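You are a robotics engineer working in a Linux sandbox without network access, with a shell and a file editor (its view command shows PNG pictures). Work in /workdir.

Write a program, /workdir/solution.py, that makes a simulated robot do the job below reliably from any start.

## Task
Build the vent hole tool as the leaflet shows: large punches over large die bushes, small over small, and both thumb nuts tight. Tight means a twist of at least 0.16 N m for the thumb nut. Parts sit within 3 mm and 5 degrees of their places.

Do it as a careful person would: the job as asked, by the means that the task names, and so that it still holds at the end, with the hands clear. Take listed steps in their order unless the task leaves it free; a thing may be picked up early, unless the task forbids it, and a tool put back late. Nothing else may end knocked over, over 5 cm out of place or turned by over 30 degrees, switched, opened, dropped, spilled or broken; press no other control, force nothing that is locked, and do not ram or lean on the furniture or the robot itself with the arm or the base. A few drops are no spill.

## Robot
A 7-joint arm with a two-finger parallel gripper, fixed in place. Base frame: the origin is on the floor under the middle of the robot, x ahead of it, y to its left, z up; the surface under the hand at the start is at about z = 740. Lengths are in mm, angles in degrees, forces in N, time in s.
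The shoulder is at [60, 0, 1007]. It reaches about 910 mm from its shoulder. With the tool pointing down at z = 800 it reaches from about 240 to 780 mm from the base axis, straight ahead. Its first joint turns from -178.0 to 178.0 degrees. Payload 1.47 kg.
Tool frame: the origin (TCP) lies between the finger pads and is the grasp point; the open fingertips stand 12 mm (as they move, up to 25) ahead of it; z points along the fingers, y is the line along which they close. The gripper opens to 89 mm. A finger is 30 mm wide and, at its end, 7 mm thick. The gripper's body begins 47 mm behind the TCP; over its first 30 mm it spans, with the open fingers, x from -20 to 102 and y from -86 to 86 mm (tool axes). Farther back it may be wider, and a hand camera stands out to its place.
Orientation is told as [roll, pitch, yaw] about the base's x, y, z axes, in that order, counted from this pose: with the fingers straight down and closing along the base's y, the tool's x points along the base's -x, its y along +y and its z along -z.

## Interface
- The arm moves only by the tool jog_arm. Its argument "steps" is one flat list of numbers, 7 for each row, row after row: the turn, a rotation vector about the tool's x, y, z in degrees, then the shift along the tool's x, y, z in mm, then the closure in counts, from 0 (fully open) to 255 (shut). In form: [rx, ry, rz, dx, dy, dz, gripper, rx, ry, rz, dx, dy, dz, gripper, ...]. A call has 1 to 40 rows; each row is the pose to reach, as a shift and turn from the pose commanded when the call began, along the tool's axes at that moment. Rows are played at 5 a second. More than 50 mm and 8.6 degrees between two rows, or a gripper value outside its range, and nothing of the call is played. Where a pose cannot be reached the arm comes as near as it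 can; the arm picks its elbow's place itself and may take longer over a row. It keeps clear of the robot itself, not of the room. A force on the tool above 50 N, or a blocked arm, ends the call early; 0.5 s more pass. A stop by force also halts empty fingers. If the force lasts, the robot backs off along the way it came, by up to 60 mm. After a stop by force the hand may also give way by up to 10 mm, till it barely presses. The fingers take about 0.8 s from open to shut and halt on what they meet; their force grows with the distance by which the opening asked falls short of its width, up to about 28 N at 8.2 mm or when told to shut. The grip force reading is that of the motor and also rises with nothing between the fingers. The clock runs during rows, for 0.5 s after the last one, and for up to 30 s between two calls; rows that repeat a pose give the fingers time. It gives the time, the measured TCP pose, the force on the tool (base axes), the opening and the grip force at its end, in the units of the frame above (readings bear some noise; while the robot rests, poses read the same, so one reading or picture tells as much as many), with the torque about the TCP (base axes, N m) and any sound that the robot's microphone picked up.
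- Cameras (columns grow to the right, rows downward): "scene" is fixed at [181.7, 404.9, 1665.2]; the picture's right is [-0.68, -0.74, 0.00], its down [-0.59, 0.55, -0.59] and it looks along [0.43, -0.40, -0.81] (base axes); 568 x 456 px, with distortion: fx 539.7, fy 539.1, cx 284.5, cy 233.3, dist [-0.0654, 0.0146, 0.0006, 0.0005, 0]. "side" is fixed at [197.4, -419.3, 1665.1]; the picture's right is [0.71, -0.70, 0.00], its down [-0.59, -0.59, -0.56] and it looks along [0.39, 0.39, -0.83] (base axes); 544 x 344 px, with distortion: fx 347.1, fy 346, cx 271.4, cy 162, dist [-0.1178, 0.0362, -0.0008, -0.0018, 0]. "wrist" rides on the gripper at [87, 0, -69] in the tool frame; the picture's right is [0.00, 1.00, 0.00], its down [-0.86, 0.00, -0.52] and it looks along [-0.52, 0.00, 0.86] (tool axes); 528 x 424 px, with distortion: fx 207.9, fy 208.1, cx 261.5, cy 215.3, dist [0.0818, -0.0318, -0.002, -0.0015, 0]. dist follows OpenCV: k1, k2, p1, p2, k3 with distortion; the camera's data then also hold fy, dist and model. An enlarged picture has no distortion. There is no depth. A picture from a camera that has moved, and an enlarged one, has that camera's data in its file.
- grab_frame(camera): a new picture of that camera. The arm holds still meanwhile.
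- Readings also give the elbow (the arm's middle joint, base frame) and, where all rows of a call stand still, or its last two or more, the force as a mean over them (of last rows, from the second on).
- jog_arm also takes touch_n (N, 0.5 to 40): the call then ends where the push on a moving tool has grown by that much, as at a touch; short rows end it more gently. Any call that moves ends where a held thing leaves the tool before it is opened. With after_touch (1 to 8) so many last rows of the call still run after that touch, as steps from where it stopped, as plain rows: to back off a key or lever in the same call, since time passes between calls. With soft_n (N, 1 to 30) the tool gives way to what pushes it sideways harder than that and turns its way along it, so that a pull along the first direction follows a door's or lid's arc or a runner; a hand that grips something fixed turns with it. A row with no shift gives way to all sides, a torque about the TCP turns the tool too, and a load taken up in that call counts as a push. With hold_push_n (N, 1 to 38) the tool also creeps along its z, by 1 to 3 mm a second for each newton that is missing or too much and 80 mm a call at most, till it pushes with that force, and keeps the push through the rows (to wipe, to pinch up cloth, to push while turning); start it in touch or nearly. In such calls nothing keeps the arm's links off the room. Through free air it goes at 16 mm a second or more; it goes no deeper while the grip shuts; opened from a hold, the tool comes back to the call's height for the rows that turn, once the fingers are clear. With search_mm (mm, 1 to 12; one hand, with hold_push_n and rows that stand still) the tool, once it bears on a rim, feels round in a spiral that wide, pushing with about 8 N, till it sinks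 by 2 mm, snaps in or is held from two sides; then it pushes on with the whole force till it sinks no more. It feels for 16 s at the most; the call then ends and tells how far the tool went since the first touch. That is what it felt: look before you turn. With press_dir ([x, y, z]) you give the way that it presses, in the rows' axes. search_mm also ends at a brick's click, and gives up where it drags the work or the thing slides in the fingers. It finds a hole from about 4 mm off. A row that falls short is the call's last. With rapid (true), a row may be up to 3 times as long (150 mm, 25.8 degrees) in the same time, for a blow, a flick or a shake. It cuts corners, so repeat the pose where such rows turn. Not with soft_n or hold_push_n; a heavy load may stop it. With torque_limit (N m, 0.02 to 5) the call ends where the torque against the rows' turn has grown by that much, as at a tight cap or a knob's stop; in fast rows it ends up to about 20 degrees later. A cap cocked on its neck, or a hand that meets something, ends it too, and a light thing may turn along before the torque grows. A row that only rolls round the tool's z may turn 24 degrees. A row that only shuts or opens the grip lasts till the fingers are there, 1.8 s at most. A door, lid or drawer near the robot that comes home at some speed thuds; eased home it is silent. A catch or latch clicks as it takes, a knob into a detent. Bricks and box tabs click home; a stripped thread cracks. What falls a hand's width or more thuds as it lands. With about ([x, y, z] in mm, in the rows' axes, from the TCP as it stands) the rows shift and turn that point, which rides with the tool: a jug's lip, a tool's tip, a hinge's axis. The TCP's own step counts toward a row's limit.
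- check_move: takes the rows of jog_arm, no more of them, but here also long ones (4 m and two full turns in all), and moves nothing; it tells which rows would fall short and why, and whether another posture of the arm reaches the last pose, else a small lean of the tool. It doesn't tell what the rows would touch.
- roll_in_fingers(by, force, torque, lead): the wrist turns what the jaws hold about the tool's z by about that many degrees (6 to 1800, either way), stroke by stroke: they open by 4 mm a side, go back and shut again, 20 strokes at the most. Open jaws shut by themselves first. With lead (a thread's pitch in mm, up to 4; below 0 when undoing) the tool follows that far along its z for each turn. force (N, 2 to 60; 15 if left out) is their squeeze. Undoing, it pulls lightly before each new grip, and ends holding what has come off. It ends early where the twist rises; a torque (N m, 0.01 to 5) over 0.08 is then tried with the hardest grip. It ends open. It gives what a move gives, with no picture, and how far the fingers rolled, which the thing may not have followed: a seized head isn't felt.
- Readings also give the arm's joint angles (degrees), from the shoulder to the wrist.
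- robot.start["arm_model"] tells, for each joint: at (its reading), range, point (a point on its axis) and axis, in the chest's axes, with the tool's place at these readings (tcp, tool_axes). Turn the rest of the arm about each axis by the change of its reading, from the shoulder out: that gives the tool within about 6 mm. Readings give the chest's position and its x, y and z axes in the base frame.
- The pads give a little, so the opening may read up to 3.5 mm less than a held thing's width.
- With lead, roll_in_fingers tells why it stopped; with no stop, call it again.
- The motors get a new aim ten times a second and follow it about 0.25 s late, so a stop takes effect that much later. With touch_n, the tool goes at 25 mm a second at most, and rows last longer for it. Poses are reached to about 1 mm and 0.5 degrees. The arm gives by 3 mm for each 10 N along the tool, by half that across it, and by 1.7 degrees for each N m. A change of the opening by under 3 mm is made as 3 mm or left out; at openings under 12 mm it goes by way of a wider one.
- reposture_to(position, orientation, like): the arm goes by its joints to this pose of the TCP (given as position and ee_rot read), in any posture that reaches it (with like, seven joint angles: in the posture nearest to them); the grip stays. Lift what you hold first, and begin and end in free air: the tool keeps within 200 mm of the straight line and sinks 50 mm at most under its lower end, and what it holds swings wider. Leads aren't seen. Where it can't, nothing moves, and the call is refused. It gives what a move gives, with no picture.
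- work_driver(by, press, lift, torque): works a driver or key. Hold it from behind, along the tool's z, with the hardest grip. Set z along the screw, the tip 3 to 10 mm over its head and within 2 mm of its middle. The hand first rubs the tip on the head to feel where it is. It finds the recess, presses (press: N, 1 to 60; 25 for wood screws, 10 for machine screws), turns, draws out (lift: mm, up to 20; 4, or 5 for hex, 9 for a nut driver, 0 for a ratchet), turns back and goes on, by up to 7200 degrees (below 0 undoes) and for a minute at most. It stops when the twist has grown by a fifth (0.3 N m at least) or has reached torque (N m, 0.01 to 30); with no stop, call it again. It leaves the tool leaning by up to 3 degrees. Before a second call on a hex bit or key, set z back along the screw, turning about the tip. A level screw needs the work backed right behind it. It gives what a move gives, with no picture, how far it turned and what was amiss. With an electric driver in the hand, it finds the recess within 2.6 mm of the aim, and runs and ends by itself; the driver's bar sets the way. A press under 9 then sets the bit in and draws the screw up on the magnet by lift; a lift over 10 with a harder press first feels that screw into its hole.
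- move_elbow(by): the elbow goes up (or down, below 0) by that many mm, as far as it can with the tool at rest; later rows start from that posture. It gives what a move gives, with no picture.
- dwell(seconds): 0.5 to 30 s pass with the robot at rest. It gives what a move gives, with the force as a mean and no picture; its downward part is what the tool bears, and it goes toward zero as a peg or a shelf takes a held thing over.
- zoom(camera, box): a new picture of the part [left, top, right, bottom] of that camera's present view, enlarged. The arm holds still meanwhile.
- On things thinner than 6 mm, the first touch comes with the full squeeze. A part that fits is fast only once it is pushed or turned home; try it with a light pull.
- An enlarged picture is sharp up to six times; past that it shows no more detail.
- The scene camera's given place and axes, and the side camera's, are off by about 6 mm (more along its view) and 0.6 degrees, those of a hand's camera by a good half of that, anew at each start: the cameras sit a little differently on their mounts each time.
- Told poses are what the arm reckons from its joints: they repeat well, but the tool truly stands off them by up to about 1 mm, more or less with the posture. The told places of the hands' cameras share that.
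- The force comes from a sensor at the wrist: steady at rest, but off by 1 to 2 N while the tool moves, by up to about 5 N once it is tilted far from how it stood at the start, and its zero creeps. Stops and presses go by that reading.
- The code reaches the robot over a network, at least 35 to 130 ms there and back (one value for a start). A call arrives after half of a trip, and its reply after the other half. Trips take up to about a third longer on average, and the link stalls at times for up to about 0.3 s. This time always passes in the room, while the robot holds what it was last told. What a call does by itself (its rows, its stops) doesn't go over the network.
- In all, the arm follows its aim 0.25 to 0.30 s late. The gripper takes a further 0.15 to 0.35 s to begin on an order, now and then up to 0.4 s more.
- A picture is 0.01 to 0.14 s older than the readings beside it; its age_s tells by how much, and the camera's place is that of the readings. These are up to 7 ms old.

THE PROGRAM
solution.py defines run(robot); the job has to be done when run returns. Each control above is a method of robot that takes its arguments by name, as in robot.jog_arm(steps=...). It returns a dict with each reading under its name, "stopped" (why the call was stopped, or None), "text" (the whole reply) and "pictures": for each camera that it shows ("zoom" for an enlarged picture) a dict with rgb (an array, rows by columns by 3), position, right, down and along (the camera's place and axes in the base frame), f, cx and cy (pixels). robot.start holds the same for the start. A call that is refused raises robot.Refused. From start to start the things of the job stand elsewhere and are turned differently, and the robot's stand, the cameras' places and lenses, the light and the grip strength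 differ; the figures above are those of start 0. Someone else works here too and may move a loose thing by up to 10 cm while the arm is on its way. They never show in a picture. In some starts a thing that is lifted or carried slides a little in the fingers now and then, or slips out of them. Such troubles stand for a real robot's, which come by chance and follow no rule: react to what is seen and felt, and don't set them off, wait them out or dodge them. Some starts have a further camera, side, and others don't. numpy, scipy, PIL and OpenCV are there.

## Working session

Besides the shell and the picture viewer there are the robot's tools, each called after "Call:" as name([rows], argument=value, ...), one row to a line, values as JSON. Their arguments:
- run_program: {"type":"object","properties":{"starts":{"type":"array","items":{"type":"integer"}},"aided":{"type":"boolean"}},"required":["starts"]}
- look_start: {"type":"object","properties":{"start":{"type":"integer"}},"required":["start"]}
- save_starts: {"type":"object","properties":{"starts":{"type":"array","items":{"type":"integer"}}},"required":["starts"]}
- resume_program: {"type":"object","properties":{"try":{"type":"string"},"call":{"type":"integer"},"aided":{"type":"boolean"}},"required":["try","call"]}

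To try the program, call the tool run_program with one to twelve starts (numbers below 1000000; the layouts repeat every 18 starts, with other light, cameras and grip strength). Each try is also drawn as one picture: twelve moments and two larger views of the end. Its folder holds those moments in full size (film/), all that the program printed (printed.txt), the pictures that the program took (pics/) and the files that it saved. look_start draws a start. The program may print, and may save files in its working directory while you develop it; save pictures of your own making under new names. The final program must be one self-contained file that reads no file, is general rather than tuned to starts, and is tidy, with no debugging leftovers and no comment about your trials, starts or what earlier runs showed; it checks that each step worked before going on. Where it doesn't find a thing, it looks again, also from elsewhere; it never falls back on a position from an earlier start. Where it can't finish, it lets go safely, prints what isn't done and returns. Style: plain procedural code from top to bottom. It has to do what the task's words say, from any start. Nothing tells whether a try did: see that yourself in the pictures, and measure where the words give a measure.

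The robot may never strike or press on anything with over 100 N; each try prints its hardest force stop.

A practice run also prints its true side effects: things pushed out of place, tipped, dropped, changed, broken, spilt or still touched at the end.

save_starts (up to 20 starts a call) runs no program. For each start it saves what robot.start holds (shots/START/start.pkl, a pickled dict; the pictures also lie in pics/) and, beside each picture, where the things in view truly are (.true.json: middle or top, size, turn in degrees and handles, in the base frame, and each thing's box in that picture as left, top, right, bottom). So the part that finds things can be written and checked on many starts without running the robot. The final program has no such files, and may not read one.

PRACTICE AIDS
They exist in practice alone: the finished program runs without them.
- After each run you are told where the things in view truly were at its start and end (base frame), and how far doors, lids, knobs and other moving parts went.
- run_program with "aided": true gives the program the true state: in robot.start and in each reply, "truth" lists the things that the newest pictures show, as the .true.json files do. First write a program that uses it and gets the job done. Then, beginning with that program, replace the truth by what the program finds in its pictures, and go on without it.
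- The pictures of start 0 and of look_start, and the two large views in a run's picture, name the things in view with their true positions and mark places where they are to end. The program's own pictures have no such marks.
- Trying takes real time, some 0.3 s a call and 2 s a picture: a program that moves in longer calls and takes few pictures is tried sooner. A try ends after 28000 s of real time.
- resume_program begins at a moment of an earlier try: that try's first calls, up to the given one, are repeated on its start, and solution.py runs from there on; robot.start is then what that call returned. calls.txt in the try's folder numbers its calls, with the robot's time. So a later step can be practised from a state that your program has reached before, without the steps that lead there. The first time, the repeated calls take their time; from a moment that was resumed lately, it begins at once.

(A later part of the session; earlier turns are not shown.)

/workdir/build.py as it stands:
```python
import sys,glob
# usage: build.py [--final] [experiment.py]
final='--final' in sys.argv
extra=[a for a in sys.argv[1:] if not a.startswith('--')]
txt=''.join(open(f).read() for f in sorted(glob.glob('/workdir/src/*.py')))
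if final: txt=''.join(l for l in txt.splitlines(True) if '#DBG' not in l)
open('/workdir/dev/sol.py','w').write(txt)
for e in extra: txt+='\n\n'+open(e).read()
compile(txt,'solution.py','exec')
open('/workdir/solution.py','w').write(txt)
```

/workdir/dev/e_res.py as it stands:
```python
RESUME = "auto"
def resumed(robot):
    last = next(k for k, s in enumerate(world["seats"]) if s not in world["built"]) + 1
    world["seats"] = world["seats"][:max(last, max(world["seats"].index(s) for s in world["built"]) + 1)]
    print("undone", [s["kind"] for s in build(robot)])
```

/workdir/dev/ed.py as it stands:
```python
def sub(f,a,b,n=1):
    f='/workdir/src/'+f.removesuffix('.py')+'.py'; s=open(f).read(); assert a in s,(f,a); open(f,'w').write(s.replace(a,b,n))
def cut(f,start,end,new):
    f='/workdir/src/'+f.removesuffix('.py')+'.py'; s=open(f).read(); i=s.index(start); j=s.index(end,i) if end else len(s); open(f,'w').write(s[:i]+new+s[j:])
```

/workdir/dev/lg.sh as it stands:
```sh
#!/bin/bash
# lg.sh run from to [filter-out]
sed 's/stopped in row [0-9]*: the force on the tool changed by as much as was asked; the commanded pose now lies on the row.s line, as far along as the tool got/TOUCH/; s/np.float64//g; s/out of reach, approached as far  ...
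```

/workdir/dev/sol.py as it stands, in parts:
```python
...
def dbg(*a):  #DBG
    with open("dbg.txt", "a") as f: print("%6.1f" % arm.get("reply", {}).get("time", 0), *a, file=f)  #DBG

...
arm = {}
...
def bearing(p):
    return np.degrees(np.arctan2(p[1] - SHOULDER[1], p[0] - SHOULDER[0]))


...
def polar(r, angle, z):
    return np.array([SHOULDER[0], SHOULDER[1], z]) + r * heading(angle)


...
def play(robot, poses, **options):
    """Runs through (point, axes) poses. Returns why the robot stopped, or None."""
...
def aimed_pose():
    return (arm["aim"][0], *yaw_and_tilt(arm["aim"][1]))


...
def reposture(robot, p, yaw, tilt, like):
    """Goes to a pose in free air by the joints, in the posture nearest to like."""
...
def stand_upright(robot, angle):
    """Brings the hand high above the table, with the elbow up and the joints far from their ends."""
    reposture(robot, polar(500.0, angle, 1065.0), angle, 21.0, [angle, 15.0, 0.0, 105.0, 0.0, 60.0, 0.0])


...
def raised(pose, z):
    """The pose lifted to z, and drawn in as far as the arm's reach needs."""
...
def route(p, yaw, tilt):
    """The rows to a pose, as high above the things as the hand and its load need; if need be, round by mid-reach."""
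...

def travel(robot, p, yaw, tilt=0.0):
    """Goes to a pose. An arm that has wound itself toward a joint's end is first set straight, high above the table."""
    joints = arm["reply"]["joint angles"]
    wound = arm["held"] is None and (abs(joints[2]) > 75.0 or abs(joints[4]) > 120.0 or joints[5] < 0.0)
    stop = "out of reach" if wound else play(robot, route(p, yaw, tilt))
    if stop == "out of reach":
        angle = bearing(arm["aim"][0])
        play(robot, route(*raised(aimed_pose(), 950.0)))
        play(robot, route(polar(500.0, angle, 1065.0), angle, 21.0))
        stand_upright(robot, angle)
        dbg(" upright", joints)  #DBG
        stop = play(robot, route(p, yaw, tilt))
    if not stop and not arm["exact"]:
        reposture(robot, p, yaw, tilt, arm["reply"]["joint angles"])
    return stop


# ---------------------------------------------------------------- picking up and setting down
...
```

Call:
resume_program(try="027_start66", call=887)

```text
start 66: the program ran to its end; ended at 1627 s after 80 calls; force stops 0; side effects: none; picture: runs/030_start66/film.png
truly, at the start (base frame, mm): large die bush middle [541.0, 176.0, 751.0], turned 179.0 degrees; large spring sleeve middle [498.0, -384.0, 751.0], turned 92.0 degrees; large punch middle [649.0, -121.0, 760.0], turned 112.0 degrees; small die bush middle [710.0, 28.0, 751.0], turned 78.0 degrees; small spring sleeve middle [599.0, -499.0, 751.0], turned -107.0 degrees; small punch middle [461.0, -307.0, 760.0], turned -166.0 degrees; large die bush middle [416.0, 135.0, 751.0], turned 118.0 degrees; large spring sleeve middle [757.0, -358.0, 751.0], turned -17.0 degrees; large punch middle [790.0, -246.0, 760.0], turned -178.0 degrees; small die bush middle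 [442.0, 44.0, 751.0], turned -11.0 degrees; small spring sleeve middle [545.0, -194.0, 751.0], turned 131.0 degrees; small punch middle [755.0, -72.0, 760.0], turned 179.0 degrees; punch guide middle [634.0, 308.0, 746.0], turned -91.0 degrees; striker bar middle [709.0, 315.0, 745.0], turned -81.0 degrees; brass spacer middle [506.0, 340.0, 747.0], turned -39.0 degrees; buffer ring middle [446.0, -79.0, 744.0], turned -70.0 degrees
truly, at the end (base frame, mm): large die bush middle [560.0, -16.0, 761.0], turned 98.0 degrees; large spring sleeve middle [561.0, -16.0, 796.0], turned 66.0 degrees; large punch middle [560.0, 50.0, 796.0], turned -11.0 degrees; small die bush middle [559.0, -50.0, 761.0], turned 164.0 degrees; small spring sleeve middle [561.0, 16.0, 796.0], turned -128.0 degrees; small punch middle [561.0, -50.0, 796.0], turned 179.0 degrees; large die bush middle [560.0, 49.0, 761.0], turned 8.0 degrees; large spring sleeve middle [560.0, 50.0, 796.0], turned -79.0 degrees; large punch middle [561.0, -16.0, 796.0], turned 141.0 degrees; small die bush middle [560.0, 15.0, 761.0], turned -100.0 degrees; small spring sleeve middle [561.0, -50.0, 796.0], turned -140.0 degrees; small punch middle [561.0, 16.0, 796.0], turned 92.0 degrees; punch guide middle [560.0, 0.0, 782.0], turned -90.0 degrees; striker bar middle [560.0, 0.0, 822.0], turned -90.0 degrees; brass spacer middle [560.0, -84.0, 769.0], turned -77.0 degrees; buffer ring middle [446.0, -79.0, 744.0], turned -70.0 degrees
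/workdir/runs/027_start66/state0887.pkl 0.40100000000007585
undone []
mem 325 built 16 surveys 8 t 1626.7
```

Call:
resume_program(try="027_start70", call=906)

```text
start 70: the program ran to its end; ended at 1841 s after 225 calls; force stops 0; side effects: none; picture: runs/031_start70/film.png
truly, at the start (base frame, mm): large die bush middle [758.0, 79.0, 751.0], turned 161.0 degrees; large spring sleeve middle [454.0, -464.0, 751.0], turned 11.0 degrees; large punch middle [795.0, -79.0, 760.0], turned -16.0 degrees; small die bush middle [728.0, 157.0, 751.0], turned 127.0 degrees; small spring sleeve middle [539.0, -213.0, 751.0], turned -140.0 degrees; small punch middle [544.0, 89.0, 760.0], turned 89.0 degrees; large die bush middle [489.0, 364.0, 751.0], turned -35.0 degrees; large spring sleeve middle [615.0, -214.0, 751.0], turned -168.0 degrees; large punch middle [645.0, -287.0, 760.0], turned -162.0 degrees; small die bush middle [694.0, 81.0, 751.0], turned -169.0 degrees; small spring sleeve middle [674.0, -48.0, 751.0], turned 116.0 degrees; small punch middle [431.0, -115.0, 760.0], turned 28.0 degrees; punch guide middle [662.0, 269.0, 746.0], turned -86.0 degrees; striker bar middle [805.0, 332.0, 745.0], turned 49.0 degrees; brass spacer middle [572.0, 278.0, 747.0], turned 133.0 degrees; buffer ring middle [533.0, 161.0, 744.0], turned 72.0 degrees
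truly, at the end (base frame, mm): large die bush middle [611.0, -16.0, 761.0], turned 95.0 degrees; large spring sleeve middle [610.0, 50.0, 796.0], turned -7.0 degrees; large punch middle [610.0, -16.0, 796.0], turned -69.0 degrees; small die bush middle [610.0, 16.0, 761.0], turned 23.0 degrees; small spring sleeve middle [610.0, -50.0, 796.0], turned 16.0 degrees; small punch middle [610.0, 15.0, 796.0], turned -143.0 degrees; large die bush middle [610.0, 50.0, 761.0], turned -163.0 degrees; large spring sleeve middle [610.0, -16.0, 796.0], turned 146.0 degrees; large punch middle [575.0, -208.0, 760.0], turned 115.0 degrees; small die bush middle [609.0, -50.0, 761.0], turned -93.0 degrees; small spring sleeve middle [610.0, 15.0, 796.0], turned -10.0 degrees; small punch middle [610.0, -51.0, 796.0], turned 98.0 degrees; punch guide middle [610.0, 0.0, 782.0], turned -90.0 degrees; striker bar middle [805.0, 332.0, 745.0], turned 49.0 degrees; brass spacer middle [610.0, 84.0, 769.0], turned 14.0 degrees; buffer ring middle [533.0, 161.0, 744.0], turned 72.0 degrees
/workdir/runs/027_start70/state0906.pkl 0.20000000000001705
undone []
mem 328 built 14 surveys 12 t 1840.6
```

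Call:
resume_program(try="027_start71", call=337)

```text
start 71: the program ran to its end; ended at 654 s after 116 calls; force stops 0; side effects: none; picture: runs/032_start71/film.png
truly, at the start (base frame, mm): large die bush middle [699.0, 176.0, 751.0], turned -119.0 degrees; large spring sleeve middle [728.0, 87.0, 751.0], turned 116.0 degrees; large punch middle [602.0, 59.0, 760.0], turned 4.0 degrees; small die bush middle [542.0, 336.0, 751.0], turned -4.0 degrees; small spring sleeve middle [756.0, -152.0, 751.0], turned 105.0 degrees; small punch middle [655.0, -370.0, 760.0], turned -93.0 degrees; large die bush middle [565.0, 426.0, 751.0], turned 25.0 degrees; large spring sleeve middle [506.0, -24.0, 751.0], turned -165.0 degrees; large punch middle [775.0, -318.0, 760.0], turned 96.0 degrees; small die bush middle [376.0, 230.0, 751.0], turned 3.0 degrees; small spring sleeve middle [614.0, 133.0, 751.0], turned 76.0 degrees; small punch middle [699.0, 30.0, 760.0], turned 23.0 degrees; punch guide middle [531.0, 562.0, 746.0], turned -133.0 degrees; striker bar middle [738.0, 509.0, 745.0], turned 102.0 degrees; brass spacer middle [602.0, 329.0, 747.0], turned -168.0 degrees; buffer ring middle [723.0, 337.0, 744.0], turned -99.0 degrees
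truly, at the end (base frame, mm): large die bush middle [560.0, 84.0, 761.0], turned -74.0 degrees; large spring sleeve middle [728.0, 87.0, 751.0], turned 116.0 degrees; large punch middle [602.0, 59.0, 760.0], turned 4.0 degrees; small die bush middle [560.0, 50.0, 761.0], turned 53.0 degrees; small spring sleeve middle [560.0, 50.0, 796.0], turned 177.0 degrees; small punch middle [655.0, -370.0, 760.0], turned -93.0 degrees; large die bush middle [560.0, 149.0, 761.0], turned -105.0 degrees; large spring sleeve middle [560.0, 85.0, 796.0], turned -110.0 degrees; large punch middle [775.0, -318.0, 760.0], turned 96.0 degrees; small die bush middle [560.0, 116.0, 761.0], turned -116.0 degrees; small spring sleeve middle [560.0, 116.0, 796.0], turned 146.0 degrees; small punch middle [699.0, 30.0, 760.0], turned 23.0 degrees; punch guide middle [560.0, 100.0, 782.0], turned -90.0 degrees; striker bar middle [738.0, 509.0, 745.0], turned 102.0 degrees; brass spacer middle [560.0, 16.0, 769.0], turned 159.0 degrees; buffer ring middle [723.0, 337.0, 744.0], turned -99.0 degrees
/workdir/runs/027_start71/state0337.pkl 0.20100000000004514
undone []
mem 321 built 10 surveys 4 t 653.8
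```

```bash
cd /workdir; for r in 029_start63 030_start66 031_start70 032_start71; do echo == $r; W=170 dev/lg.sh $r 0 9999 "oblong rack\|leaflet \[\|stock\|held\|in hand\|seated\|lined\|anyhow\|seek\|look\|File\|return\|~~\|raise\|Refused\|^$" | head -48; done
```

```text
== 029_start63
 833.2 STEP 15 striker bar try 1 call 0
 849.2 oblong striker bar [(622, 392, 138, 0.18)]
 892.1  upright [-110.5, 20.2, 131.8, 140.5, -35.4, 23.1, 26.2]
 923.6 oblong striker bar on edge [(615, 379, 132, 0.91), (615, 379, 312, 0.91), (654, 336, 132, 0.6), (654, 336, 312, 0.6)]
 923.6  slide striker bar on edge 615.3,379.0,740.0 y131.8 s0.91 [615.34 379.02 798.2 ] 0.0 0.0 [-0.75 -0.67  0.  ]
 954.2   pressed [ 0.06  0.18 -0.4 ] [0.4, 0.4, 1.4]
 956.8   slid [-24.04 -21.42  -1.9 ] [0.8, 0.8, -0.7]
 958.6 STEP 15 striker bar try 2 call 57
 975.3 oblong striker bar [(602, 367, 132, 0.93), (602, 367, 312, 0.93), (587, 357, 299, 0.28)]
 975.3 STEP 15 striker bar try 3 call 83
 993.1  grasp room 6.0 cost 0.0 turn -82 tilt 0 slide 0 z 2.0 True
 993.1  hover [ 0.38 -0.31  0.  ] yaw 0.2 s0.92
 997.4  taken gap 34.0 force 28.2 err [-0.25 -0.05  0.06]
1005.1  SLID [-1.68]
1010.6   down 0 [-0.07 -0.24 -1.58] [0.9, 1.0, -0.4]
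== 030_start66
1491.3 STEP 15 striker bar try 1 call 0
1502.9  no grasp
1502.9  slide striker bar 623.6,86.5,739.9 y99.2 P3 R-1 s0.93 [623.62  86.51 779.83] 0.0 0.0 [0.87 0.5  0.  ]
1516.1   pressed [ 0.88 -0.01  0.27] [-3.1, -0.4, 5.8]
1518.8   slid [28.38 14.39 -0.23] [-2.6, -2.2, 5.7]
1520.6  FALL [651.7 102.4 801. ]
1520.6 STEP 15 striker bar try 2 call 13
1539.0 oblong striker bar [(644, 93, 78, 0.83), (644, 93, 258, 0.83), (635, 49, 77, 0.35), (635, 49, 257, 0.35), (660, 91, 88, 0.28)]
1579.0  upright [-105.9, -43.4, 93.9, 115.2, 41.1, 62.3, 38.5]
1597.5 STEP 15 striker bar try 3 call 60
1608.2  grasp room 6.0 cost 0.0 turn 68 tilt 0 slide 0 z 2.0 True
1608.2  hover [ 0.99 -0.91  0.  ] yaw 0.4 s0.81
1612.5  taken gap 34.1 force 27.8 err [ 0.41 -0.13 -0.14]
1617.2  SLID [1.02]
1622.8   down 0 [ 0.36 -0.43 -1.88] [-0.5, -0.4, -0.3]
== 031_start70
1523.6 STEP 13 small punch try 1 call 0
1527.3  no grasp
1527.3  slide small punch 831.5,-44.0,740.0 y76.0 P84 s0.61 [832.16 -23.7  782.97] 300.0 45.0 [-1.  0.  0.]
1538.5   pressed [ 0.84  0.8  -1.77] [-1.0, 0.1, 3.1]
1541.1   slid [-31.86  -0.2   -3.17] [-0.6, -0.3, 0.2]
1542.9  FALL [800.4 -23.7 805.3]
1542.9 STEP 13 small punch try 2 call 9
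1559.9 oblong striker bar [(804, 332, 49, 0.92), (804, 332, 229, 0.92), (792, 340, 239, 0.34), (890, -108, 88, 0.22)]
1579.5 STEP 13 small punch try 3 call 41
1582.5  no grasp
1582.5  slide small punch 822.5,-47.0,740.0 y72.0 P84 s0.68 [822.92 -36.68 782.97] 45.0 45.0 [-1.  0.  0.]
1593.7   pressed [ 0.68  0.28 -1.37] [-0.6, -0.2, 3.1]
1596.3   slid [-32.12  -0.02  -3.07] [-0.8, -0.8, 0.3]
1598.1  FALL [790.6 -36.6 805.4]
1598.1 STEP 13 small punch try 4 call 49
1609.6  upright [-152.1, 17.5, 108.7, 112.4, -22.7, 53.7, 15.6]
1620.4 oblong striker bar [(804, 331, 49, 0.88), (804, 331, 229, 0.88), (791, 341, 240, 0.32)]
1638.6 STEP 13 small punch try 5 call 84
1641.5  no grasp
1641.5  slide small punch 816.0,-49.0,740.0 y76.0 P84 s0.69 [814.4  -37.11 782.97] 30.0 45.0 [-1.  0.  0.]
1652.2   pressed [ 0.6   0.11 -1.17] [-0.9, -0.3, 3.0]
1654.8   slid [-31.8   -0.09  -3.07] [-0.3, -0.3, 0.0]
1656.6  FALL [783.  -37.1 804.7]
1656.6 STEP 13 small punch try 6 call 92
1671.5  upright [-75.1, 7.8, 78.8, 105.7, -10.6, 52.1, 7.5]
1677.8 oblong striker bar [(804, 332, 49, 0.92), (804, 332, 229, 0.92), (792, 340, 239, 0.36)]
1696.3 STEP 13 small punch try 7 call 127
1705.5  grasp room 6.0 cost 14.9 turn 58 tilt 45 slide -15 z 2.1 False
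1710.3  missed, gap 8.0
1713.9 STEP 13 small punch try 8 call 137
1732.4  upright [-37.5, -14.7, 77.7, 110.1, 20.2, 53.0, -13.7]
1734.2 oblong striker bar [(804, 332, 49, 0.89), (804, 332, 229, 0.89), (787, 344, 243, 0.33), (812, 324, 42, 0.42)]
1752.3 STEP 13 small punch try 9 call 171
1761.8  grasp room 5.6 cost 11.6 turn 55 tilt 45 slide -15 z 6.4 False
1765.8  taken gap 13.5 force 28.0 err [-0.49  0.05  0.35]
1770.5  SLID [4.36]
1775.4  set down small punch 716.4,-69.0,740.0 y84.0 P84 s0.00 [ 0.76 -0.13  4.46] tilt 45
1779.0 STEP 13 small punch try 10 call 188
1790.0  grasp room 6.0 cost 0.0 turn -92 tilt 55 slide -16 z 1.7 False
1794.2  taken gap 13.5 force 27.6 err [ 0.43 -0.28  0.43]
1806.1  set down small punch 705.6,-137.2,740.0 y258.0 s0.00 [ 0.64 -0.11  0.31] tilt -30
1809.7 STEP 13 small punch try 11 call 204
1817.2  grasp room 6.0 cost 0.0 turn 0 tilt 0 slide 0 z 32.5 True
1817.2  hover [ 0.85 -0.47  0.  ] yaw 0.0 s0.64
1821.5  taken gap 13.5 force 28.3 err [ 0.18 -0.18 -0.03]
1827.8  SLID [-1.88]
1836.4   down 0 [0.84 0.02 0.12] [-2.4, -0.7, 5.3]
== 032_start71
 497.9 STEP 9 small spring sleeve try 1 call 0
 510.3  grasp room 6.0 cost 0.0 turn 64 tilt 55 slide -16 z 1.7 False
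 514.7  taken gap 16.0 force 23.0 err [ 0.1  -0.07  0.17]
 519.5    stop: out of reach [-17.32  15.1    2.23] [0.5, 0.1, 0.4] [171.4, -18.1, -176.5, 122.6, -175.2, -27.1, 166.1]
 521.0    stop: out of reach [ -1.3  -1.7 -58.1] [0.4, 0.3, 0.2] [169.5, -8.3, -174.6, 118.1, -176.1, -41.0, 167.6]
 521.8    stop: out of reach [ -98.22    1.98 -164.5 ] [0.5, 0.1, 0.0] [169.1, -8.2, -174.3, 116.7, -176.1, -42.0, 167.6]
 521.8    refused  67, in call
 521.8  upright [106.4, -49.6, -140.7, 124.0, -140.0, -38.4, 37.9]
 522.9    stop: out of reach [-13.92  10.2  100.63] [0.3, 0.3, 0.3] [168.7, -9.7, -174.5, 115.8, -175.6, -42.9, 169.5]
 523.9    stop: out of reach [-46.36  47.95  97.73] [0.3, 0.2, 0.1] [168.4, -10.9, -174.6, 114.8, -175.6, -43.8, 170.1]
 524.7    stop: out of reach [  0.   -0.9 -49.8] [0.3, 0.1, 0.1] [167.9, -10.3, -174.4, 114.2, -175.5, -44.9, 169.4]
 525.5    stop: out of reach [ -94.4     4.92 -157.  ] [0.5, 0.4, 0.2] [167.8, -9.6, -174.1, 113.7, -175.9, -45.1, 169.9]
 525.5    refused  67, in call
 525.5  upright [168.7, -9.7, -174.5, 115.8, -175.6, -42.9, 169.5]
 526.4    stop: out of reach [-42.06  43.55 109.13] [0.7, 0.5, -0.2] [167.5, -10.9, -174.2, 112.8, -175.9, -45.7, 170.4]
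 527.4    stop: out of reach [-41.56  41.45 106.03] [0.1, 0.4, 0.4] [167.4, -12.1, -174.4, 111.9, -175.9, -46.5, 171.2]
 528.2    stop: out of reach [ -0.2   0.2 -48.5] [0.3, 0.7, 0.1] [167.3, -12.0, -174.3, 111.8, -175.9, -46.6, 171.2]
 529.0    stop: out of reach [ -89.26    5.8  -155.3 ] [0.7, 0.4, 0.0] [166.7, -11.4, -174.0, 111.1, -175.5, -47.0, 170.6]
 529.0    refused  67, in call
 529.0  upright [167.5, -10.9, -174.2, 112.8, -175.9, -45.7, 170.4]
 529.9    stop: out of reach [-37.56  38.05 111.33] [0.2, 0.2, 0.0] [166.3, -12.6, -174.1, 110.3, -175.4, -47.8, 170.7]
 540.6    stop: out of reach [ -0.3  -1.1 -34.3] [0.3, 0.1, 0.0] [166.3, -24.2, -173.9, 116.7, -176.4, -29.7, 170.2]
 540.6  FALL [469.3 -36.4 781.7]
 540.6 STEP 9 small spring sleeve try 2 call 28
 541.5    stop: out of reach [  -1.3   -1.  -157.7] [0.2, 0.2, 0.1] [166.9, -22.3, -174.5, 117.4, -176.5, -30.3, 170.3]
 542.5    stop: out of reach [ -81.33    4.59 -243.2 ] [0.3, 0.2, 0.1] [166.6, -19.2, -174.2, 116.1, -176.5, -33.0, 170.4]
 547.2  upright [166.3, -24.2, -173.9, 116.7, -176.4, -29.7, 170.2]
 562.7 oblong striker bar [(737, 509, 102, 0.87), (737, 509, 282, 0.87), (726, 505, 290, 0.23), (713, 500, 300, 0.18)]
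 580.0 STEP 9 small spring sleeve try 3 call 62
 585.3  grasp room 6.0 cost 6.2 turn 1 tilt 0 slide 0 z 1.7 False
 589.5  taken gap 16.0 force 23.4 err [-0.1   0.4  -0.11]
 592.0  SLID [-1.21]
 596.9  set down small spring sleeve 490.8,-60.5,740.0 y172.0 P90 s0.00 [ 0.26  0.02 -1.41] tilt 0
 600.5 STEP 9 small spring sleeve try 4 call 79
 607.8  grasp room 6.0 cost 1.0 turn -0 tilt -34 slide 16 z 1.7 False
 612.1  taken gap 16.0 force 22.8 err [0.2  0.3  0.16]
 620.8  set down small spring sleeve 517.9,-80.7,740.0 y170.0 s0.00 [ 0.41  0.13 -0.16] tilt 56
 624.5 STEP 9 small spring sleeve try 5 call 95
 629.6  upright [-26.9, 33.0, 17.2, 161.6, 3.4, -69.2, -10.2]
 634.3  grasp room 6.0 cost 0.0 turn 0 tilt 0 slide 0 z 8.0 True
 634.3  hover [0.03 0.35 0.  ] yaw 0.0 s0.77
 638.9  taken gap 16.0 force 22.8 err [-0.13 -0.4   0.29]
 650.1   down 0 [-0.33 -0.21  0.2 ] [0.6, 0.3, 0.9]
```

```bash
cd /workdir/dev; cat > p42.py <<'EOF'
from ed import *
cut('60_hand','def travel(robot',None,'''def travel(robot, p, yaw, tilt=0.0):
    """Goes to a pose. An arm that winds itself toward a joint's end is first set straight, high above the table."""
    joints, empty = arm["reply"]["joint angles"], arm["held"] is None
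    wound = empty and (abs(joints[2]) > 75.0 or abs(joints[4]) > 120.0 or joints[5] < 0.0)
    stop = "out of reach" if wound else play(robot, route(p, yaw, tilt))
    if stop == "out of reach" or empty and abs(arm["reply"]["joint angles"][2]) > 110.0:
        dbg(" upright", joints, arm["reply"]["joint angles"])  #DBG
        angle = bearing(arm["aim"][0])
        play(robot, route(*raised(aimed_pose(), 950.0)))
        play(robot, route(polar(500.0, angle, 1065.0), angle, 21.0))
        stand_upright(robot, angle)
        stop = play(robot, route(p, yaw, tilt))
        dbg("  came", arm["reply"]["joint angles"])  #DBG
    if not stop and not arm["exact"]:
        reposture(robot, p, yaw, tilt, arm["reply"]["joint angles"])
    return stop
''')
EOF
python3 p42.py; cd ..; python3 build.py dev/wrap.py dev/e_res.py
```

```text
(no output)
```

Call:
resume_program(try="027_start71", call=337)

```text
start 71: the program ran to its end; ended at 575 s after 41 calls; force stops 0; side effects: none; picture: runs/033_start71/film.png
truly, at the start (base frame, mm): large die bush middle [699.0, 176.0, 751.0], turned -119.0 degrees; large spring sleeve middle [728.0, 87.0, 751.0], turned 116.0 degrees; large punch middle [602.0, 59.0, 760.0], turned 4.0 degrees; small die bush middle [542.0, 336.0, 751.0], turned -4.0 degrees; small spring sleeve middle [756.0, -152.0, 751.0], turned 105.0 degrees; small punch middle [655.0, -370.0, 760.0], turned -93.0 degrees; large die bush middle [565.0, 426.0, 751.0], turned 25.0 degrees; large spring sleeve middle [506.0, -24.0, 751.0], turned -165.0 degrees; large punch middle [775.0, -318.0, 760.0], turned 96.0 degrees; small die bush middle [376.0, 230.0, 751.0], turned 3.0 degrees; small spring sleeve middle [614.0, 133.0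, 751.0], turned 76.0 degrees; small punch middle [699.0, 30.0, 760.0], turned 23.0 degrees; punch guide middle [531.0, 562.0, 746.0], turned -133.0 degrees; striker bar middle [738.0, 509.0, 745.0], turned 102.0 degrees; brass spacer middle [602.0, 329.0, 747.0], turned -168.0 degrees; buffer ring middle [723.0, 337.0, 744.0], turned -99.0 degrees
truly, at the end (base frame, mm): large spring sleeve middle [728.0, 87.0, 751.0], turned 116.0 degrees; large punch middle [602.0, 59.0, 760.0], turned 4.0 degrees; small spring sleeve middle [560.0, 50.0, 796.0], turned 177.0 degrees; small punch middle [655.0, -370.0, 760.0], turned -93.0 degrees; large die bush middle [560.0, 149.0, 761.0], turned -105.0 degrees; large spring sleeve middle [561.0, 85.0, 796.0], turned -110.0 degrees; large punch middle [775.0, -318.0, 760.0], turned 96.0 degrees; small spring sleeve middle [560.0, 117.0, 796.0], turned 133.0 degrees; small punch middle [699.0, 30.0, 760.0], turned 23.0 degrees; punch guide middle [560.0, 100.0, 782.0], turned -90.0 degrees; striker bar middle [738.0, 509.0, 745.0], turned 102.0 degrees; buffer ring middle [723.0, 337.0, 744.0], turned -99.0 degrees; buffer ring middle [490.0, 235.0, 744.0], turned 122.0 degrees; thumb nut middle [455.0, 87.0, 747.0], turned -147.0 degrees; thumb nut middle [589.0, -61.0, 747.0], turned -168.0 degrees; leaflet middle [867.0, 120.0, 873.0], turned -89.0 degrees
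/workdir/runs/027_start71/state0337.pkl 0.20100000000001672
undone []
mem 136 built 10 surveys 3 t 574.6
```

```bash
cd /workdir; W=170 dev/lg.sh 033_start71 0 9999 "oblong rack\|leaflet \[\|stock\|held\|in hand\|seated\|lined\|anyhow\|seek\|look\|File\|return\|~~\|raise\|Refused\|^$" | head -40
```

```text
 497.9 STEP 9 small spring sleeve try 1 call 0
 510.4  upright [-20.7, -32.8, 41.5, 161.5, -16.2, 28.7, 75.3] [106.3, -50.5, -140.5, 123.6, -140.7, -37.9, 38.2]
 524.0   came [90.1, -26.6, -115.5, 148.3, 59.1, 37.0, -145.1]
 524.0  grasp room 6.0 cost 0.0 turn 64 tilt 55 slide -16 z 1.7 False
 528.4  taken gap 16.0 force 22.6 err [-0.1   0.43 -0.13]
 538.7  set down small spring sleeve 464.8,-14.1,740.0 y118.0 s0.00 [ 0.42 -0.07  0.59] tilt -35
 542.7 STEP 9 small spring sleeve try 2 call 20
 542.7  upright [118.8, -31.9, -131.9, 118.5, 2.8, 63.3, 47.2] [118.8, -31.9, -131.9, 118.5, 2.8, 63.3, 47.2]
 553.2   came [-2.2, -27.2, 0.3, 162.4, 0.1, 19.9, 0.3]
 556.0  grasp room 6.0 cost 0.0 turn 0 tilt 0 slide 0 z 8.0 True
 556.0  hover [ 0.42 -0.02  0.  ] yaw 0.0 s0.78
 560.4  taken gap 15.7 force 22.9 err [-0.34 -0.12  0.29]
 570.5   down 0 [ 0.62  0.18 -0.1 ] [0.0, -0.2, 4.8]
```

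```bash
cd /workdir; cp -r src src_033; cat build.py; python3 build.py --final; python3 -m pyflakes solution.py 2>&1 | head; wc solution.py; awk 'length>120' solution.py | wc -l; awk 'length>130' solution.py | wc -l; python3 - <<'EOF'
import ast,re,collections
src=open('/workdir/solution.py').read(); t=ast.parse(src)
names=collections.Counter(n.id for n in ast.walk(t) if isinstance(n,ast.Name) and isinstance(n.ctx,ast.Load))
for n in t.body:
    if isinstance(n,ast.FunctionDef):
        if not names[n.name]: print('unused fn',n.name)
        loads={x.id for x in ast.walk(n) if isinstance(x,ast.Name) and isinstance(x.ctx,ast.Load)}
        for x in ast.walk(n):
            if isinstance(x,ast.Name) and isinstance(x.ctx,ast.Store) and x.id not in loads and x.id!='_': print('unused var',n.name,x.id)
            if isinstance(x,ast.arg) and x.arg not in loads: print('unused arg',n.name,x.arg)
    if isinstance(n,ast.Assign):
        for x in ast.walk(n):
            if isinstance(x,ast.Name) and isinstance(x.ctx,ast.Store) and not names[x.id]: print('unused const',x.id)
print([n.name for n in t.body if isinstance(n,ast.FunctionDef) and not ast.get_docstring(n) and n.end_lineno-n.lineno>5])
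EOF
```

```text
import sys,glob
# usage: build.py [--final] [experiment.py]
final='--final' in sys.argv
extra=[a for a in sys.argv[1:] if not a.startswith('--')]
txt=''.join(open(f).read() for f in sorted(glob.glob('/workdir/src/*.py')))
if final: txt=''.join(l for l in txt.splitlines(True) if '#DBG' not in l)
open('/workdir/dev/sol.py','w').write(txt)
for e in extra: txt+='\n\n'+open(e).read()
compile(txt,'solution.py','exec')
open('/workdir/solution.py','w').write(txt)
python3.13: No module named pyflakes
 2025 12819 98230 solution.py
43
6
unused var find_oblong shape
unused arg with_true_side eye
unused arg with_true_side eye
unused var take_hold values
unused arg pocket_offset eye
unused arg pocket_offset eye
unused fn run
['peaks', 'round_outline', 'find_leaflet', 'bar_grasps', 'run']
```

```bash
cd /workdir; grep -n "" src/*.py | grep -v "#DBG" | awk -F: '{f=$1; n=$2; l=$0; sub(/^[^:]*:[^:]*:/,"",l); if (length(l)>120) print f":"n": "l}' | sed 's/^src\///'
```

```text
12_parts.py:24:     "rack": dict(l=190.0, w=50.0, h=24.0, holes=[(-69.0, 4.6, 0.0), (-23.0, 6.7, 0.0), (23.0, 4.6, 0.0), (69.0, 6.7, 0.0)]),
20_motion.py:188:     centre = np.array([lens["cx"], lens["cy"]]) + lens["f"] * xy * (1 + lens["dist"][0] * r2 + lens["dist"][1] * r2 * r2)
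30_vision.py:117:                 edge, weight = best_overlay(view, uv, normal, reach * scale, np.linspace(0.96, 1.04, 9) if calibrate else [1.0])
30_vision.py:202:         np.add.at(kernel, (low[:, 0] + half + i, low[:, 1] + half + j), np.c_[b * b - a * a, -2 * a * b] * share[:, None])
35_models.py:60:     points, tangents = cylinder_outline(shape["shank"], 0.0, neck, (shape["point"], 0.0), eye, shape["bore"], shape["bore"] > 0)
35_models.py:66:                    cylinder_outline(r, neck, h, (0.3, chamfer), eye, shape["bore"] * (eye[2] > neck), shape["bore"] > 0)])
35_models.py:76:     return joined(sides + [ring(at, r, z - depth * top) for at, r, depth in shape["holes"] if top or (at, r, depth) not in POCKETS])
35_models.py:245:     """Poses that a fit may take one for the other: a round part leaning otherwise, a bar shifted by a hole or turned."""
35_models.py:251:     return [part_about(kind, middle + max(shifts, key=lambda shift: support(views, outline_of(kind), origin + shift, turned)), turned)
35_models.py:259:         fits = [refine_freely(views, refine_freely(views, guess, (3.0, 2.0)), (1.5, 0.8, 0.5)) for guess in poses_around(views, best)]
40_find.py:36:     pixels = [sample(smooth(view), uv)[sample(open_area(view), uv) > 0.99] for view in views for uv in [project(view, points)]]
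40_find.py:49:                                     (-0.8 * shape["r"], side * shape["r"], shape["h"] - 1), 1.0)[0] for side in (-0.5, 0.0, 0.5)])
40_find.py:73:         guesses += [(value, *(corner + cell * np.array([i, j])), yaw) for i, j, value in peaks(score, 3, int(40 / cell))]
40_find.py:77:         if len(found) < 6 and distance_from(others, p) > 10 and all(np.hypot(x - t["x"], y - t["y"]) > 12 for t in found):
40_find.py:105:     found = [refine(views, new_thing("leaflet", x, y, yaw), (3.0, 1.5)) for _, x, y, yaw in sorted(tried, reverse=True)[:4]]
40_find.py:112:     return distance_from(things, p + np.outer(np.arange(4.0, 300.0, 3.0), (eye - p) / np.linalg.norm(eye - p))).min() < 0
40_find.py:130:                 shown = [v for v in views_of(views, top_of(thing)) if not hidden_by(others, camera_of(v)[0], top_of(thing))]
40_find.py:154:     """Whether a part could be there: it rests on something, its bulk isn't inside another part, its top stands clear."""
40_find.py:161:     rests = abs(thing["z"] - TABLE) < 3.0 or thing["z"] > TABLE and distance_from(bearers, np.vstack([rims, origin])).min() < 8.0
40_find.py:169:         return [new_thing(kind, 0.0, 0.0, yaw, pitch) for pitch in (0.0, -25.0, 25.0) for yaw in np.arange(0.0, 360.0, 3.0)]
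40_find.py:196:         fitted = [settle(views, bar) for bar in sorted(fitted, key=lambda bar: -bar["support"] * has_room(bar, others))[:4]]
50_world.py:38:     views += [view for view in far_views if any(views_of([view], top_of(base) + x * heading(along)) for x in (-50.0, 50.0))]
50_world.py:53:         if reachable(p, out + turn, tilt) and clearance(hand_points(89), p, tool_axes(out + turn, tilt), solids, 20.0) >= 20.0:
50_world.py:60:     """A nut or the guide, the way up that the pictures show: only its underside has a collar, only its top counterbores."""
50_world.py:119:         view = view_of_part(robot, seat["kind"], *pose_of(seat)) if turn is None else view_from_above(robot, seat, 9.0, turn)
50_world.py:135:     seats = [seat for seat in world["seats"] if seat["kind"] == thing["kind"] != "thumb nut" and seat not in world["built"]
50_world.py:146:     places = [dict(thing) for thing in doubtful if kind in thing["kinds"]] + find_lying(views, kind, whole_table(1.5), all_things(), 12)
50_world.py:176:             views = [view_from_above(robot, area, tilt, turn) for tilt, turn in ((33.0, 0.0), (9.0, -67.5), (9.0, 67.5))]
50_world.py:187:         if "sleeve" in seat["kind"] and seat in world["built"] and not covered and not is_seated(robot, seat, (-45.0, 45.0)):
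50_world.py:194:     """Finds the rack, the leaflet and all loose parts in the pictures of a survey, and looks for those that it misses."""
70_pick.py:27:                         yield (6.0 + 0.06 * tilt + 0.15 * off_middle + 0.4 * max(10.0 - overlap, 0) + 0.006 * abs(turn), False,
70_pick.py:46:     """With the fingers leaning so far that the wrist can stand an upturned bar on its end, and then lay it down top up."""
70_pick.py:50:     return [(0.0, False, spot(bar) + 1.7 * UP + 2.5 * heading(yaw), yaw, 55.0, -PAD_HALF) for yaw in (bar["yaw"], bar["yaw"] + 180.0)]
70_pick.py:64:             yield 1.0 * (tilt < 0), False, middle + corner * heading(top) + 1.7 * UP, yaw, tilt, -np.sign(tilt) * PAD_HALF
70_pick.py:86:     return [*(shifting_grasps if thing["pitch"] else standing_grasps)(thing), *(righting_grasps(thing) if toppled else ())]
70_pick.py:265:         swung = max((fit_held(view, reaches, [1, 2], angle) for angle in np.arange(-48.0, 49.0, 12.0)), key=lambda fit: fit[1])
70_pick.py:312:     places = np.array([polar(r, angle, TABLE) for r in np.arange(330.0, 661.0, 15.0) for angle in np.arange(-60.0, 70.0, 2.0)])
70_pick.py:335:     """Takes the held part to a place on the table. Returns the thing as it rests there, or None if it hasn't arrived."""
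80_build.py:9:     parts = ([(size + " die bush", x) for x, size in SEATS] + [("brass spacer", x) for x in posts] + [("punch guide", 0.0)]
80_build.py:34:                     hidden = max(14.0 - distance_from([world["base"]], sight).min(), 0.0) if heights_of(kind)[1] < POST_TIP else 0.0
80_build.py:42:     """Lowers the held part until its foot is at the goal's height; where it catches, it is tried so far to each side."""
80_build.py:69:     offset = out * fit_edges([view], lambda eye: far_rim, lambda v: (mouth + v[0] * out, np.eye(3)), [0.0], (2.0, 1.0, 0.5))
80_build.py:225:     world.update(fixed=[], built=[], loose=[], seats=[], falls=[], empty=[], misses=[], leaflet=None, surveys=0, in_vain=0,
```

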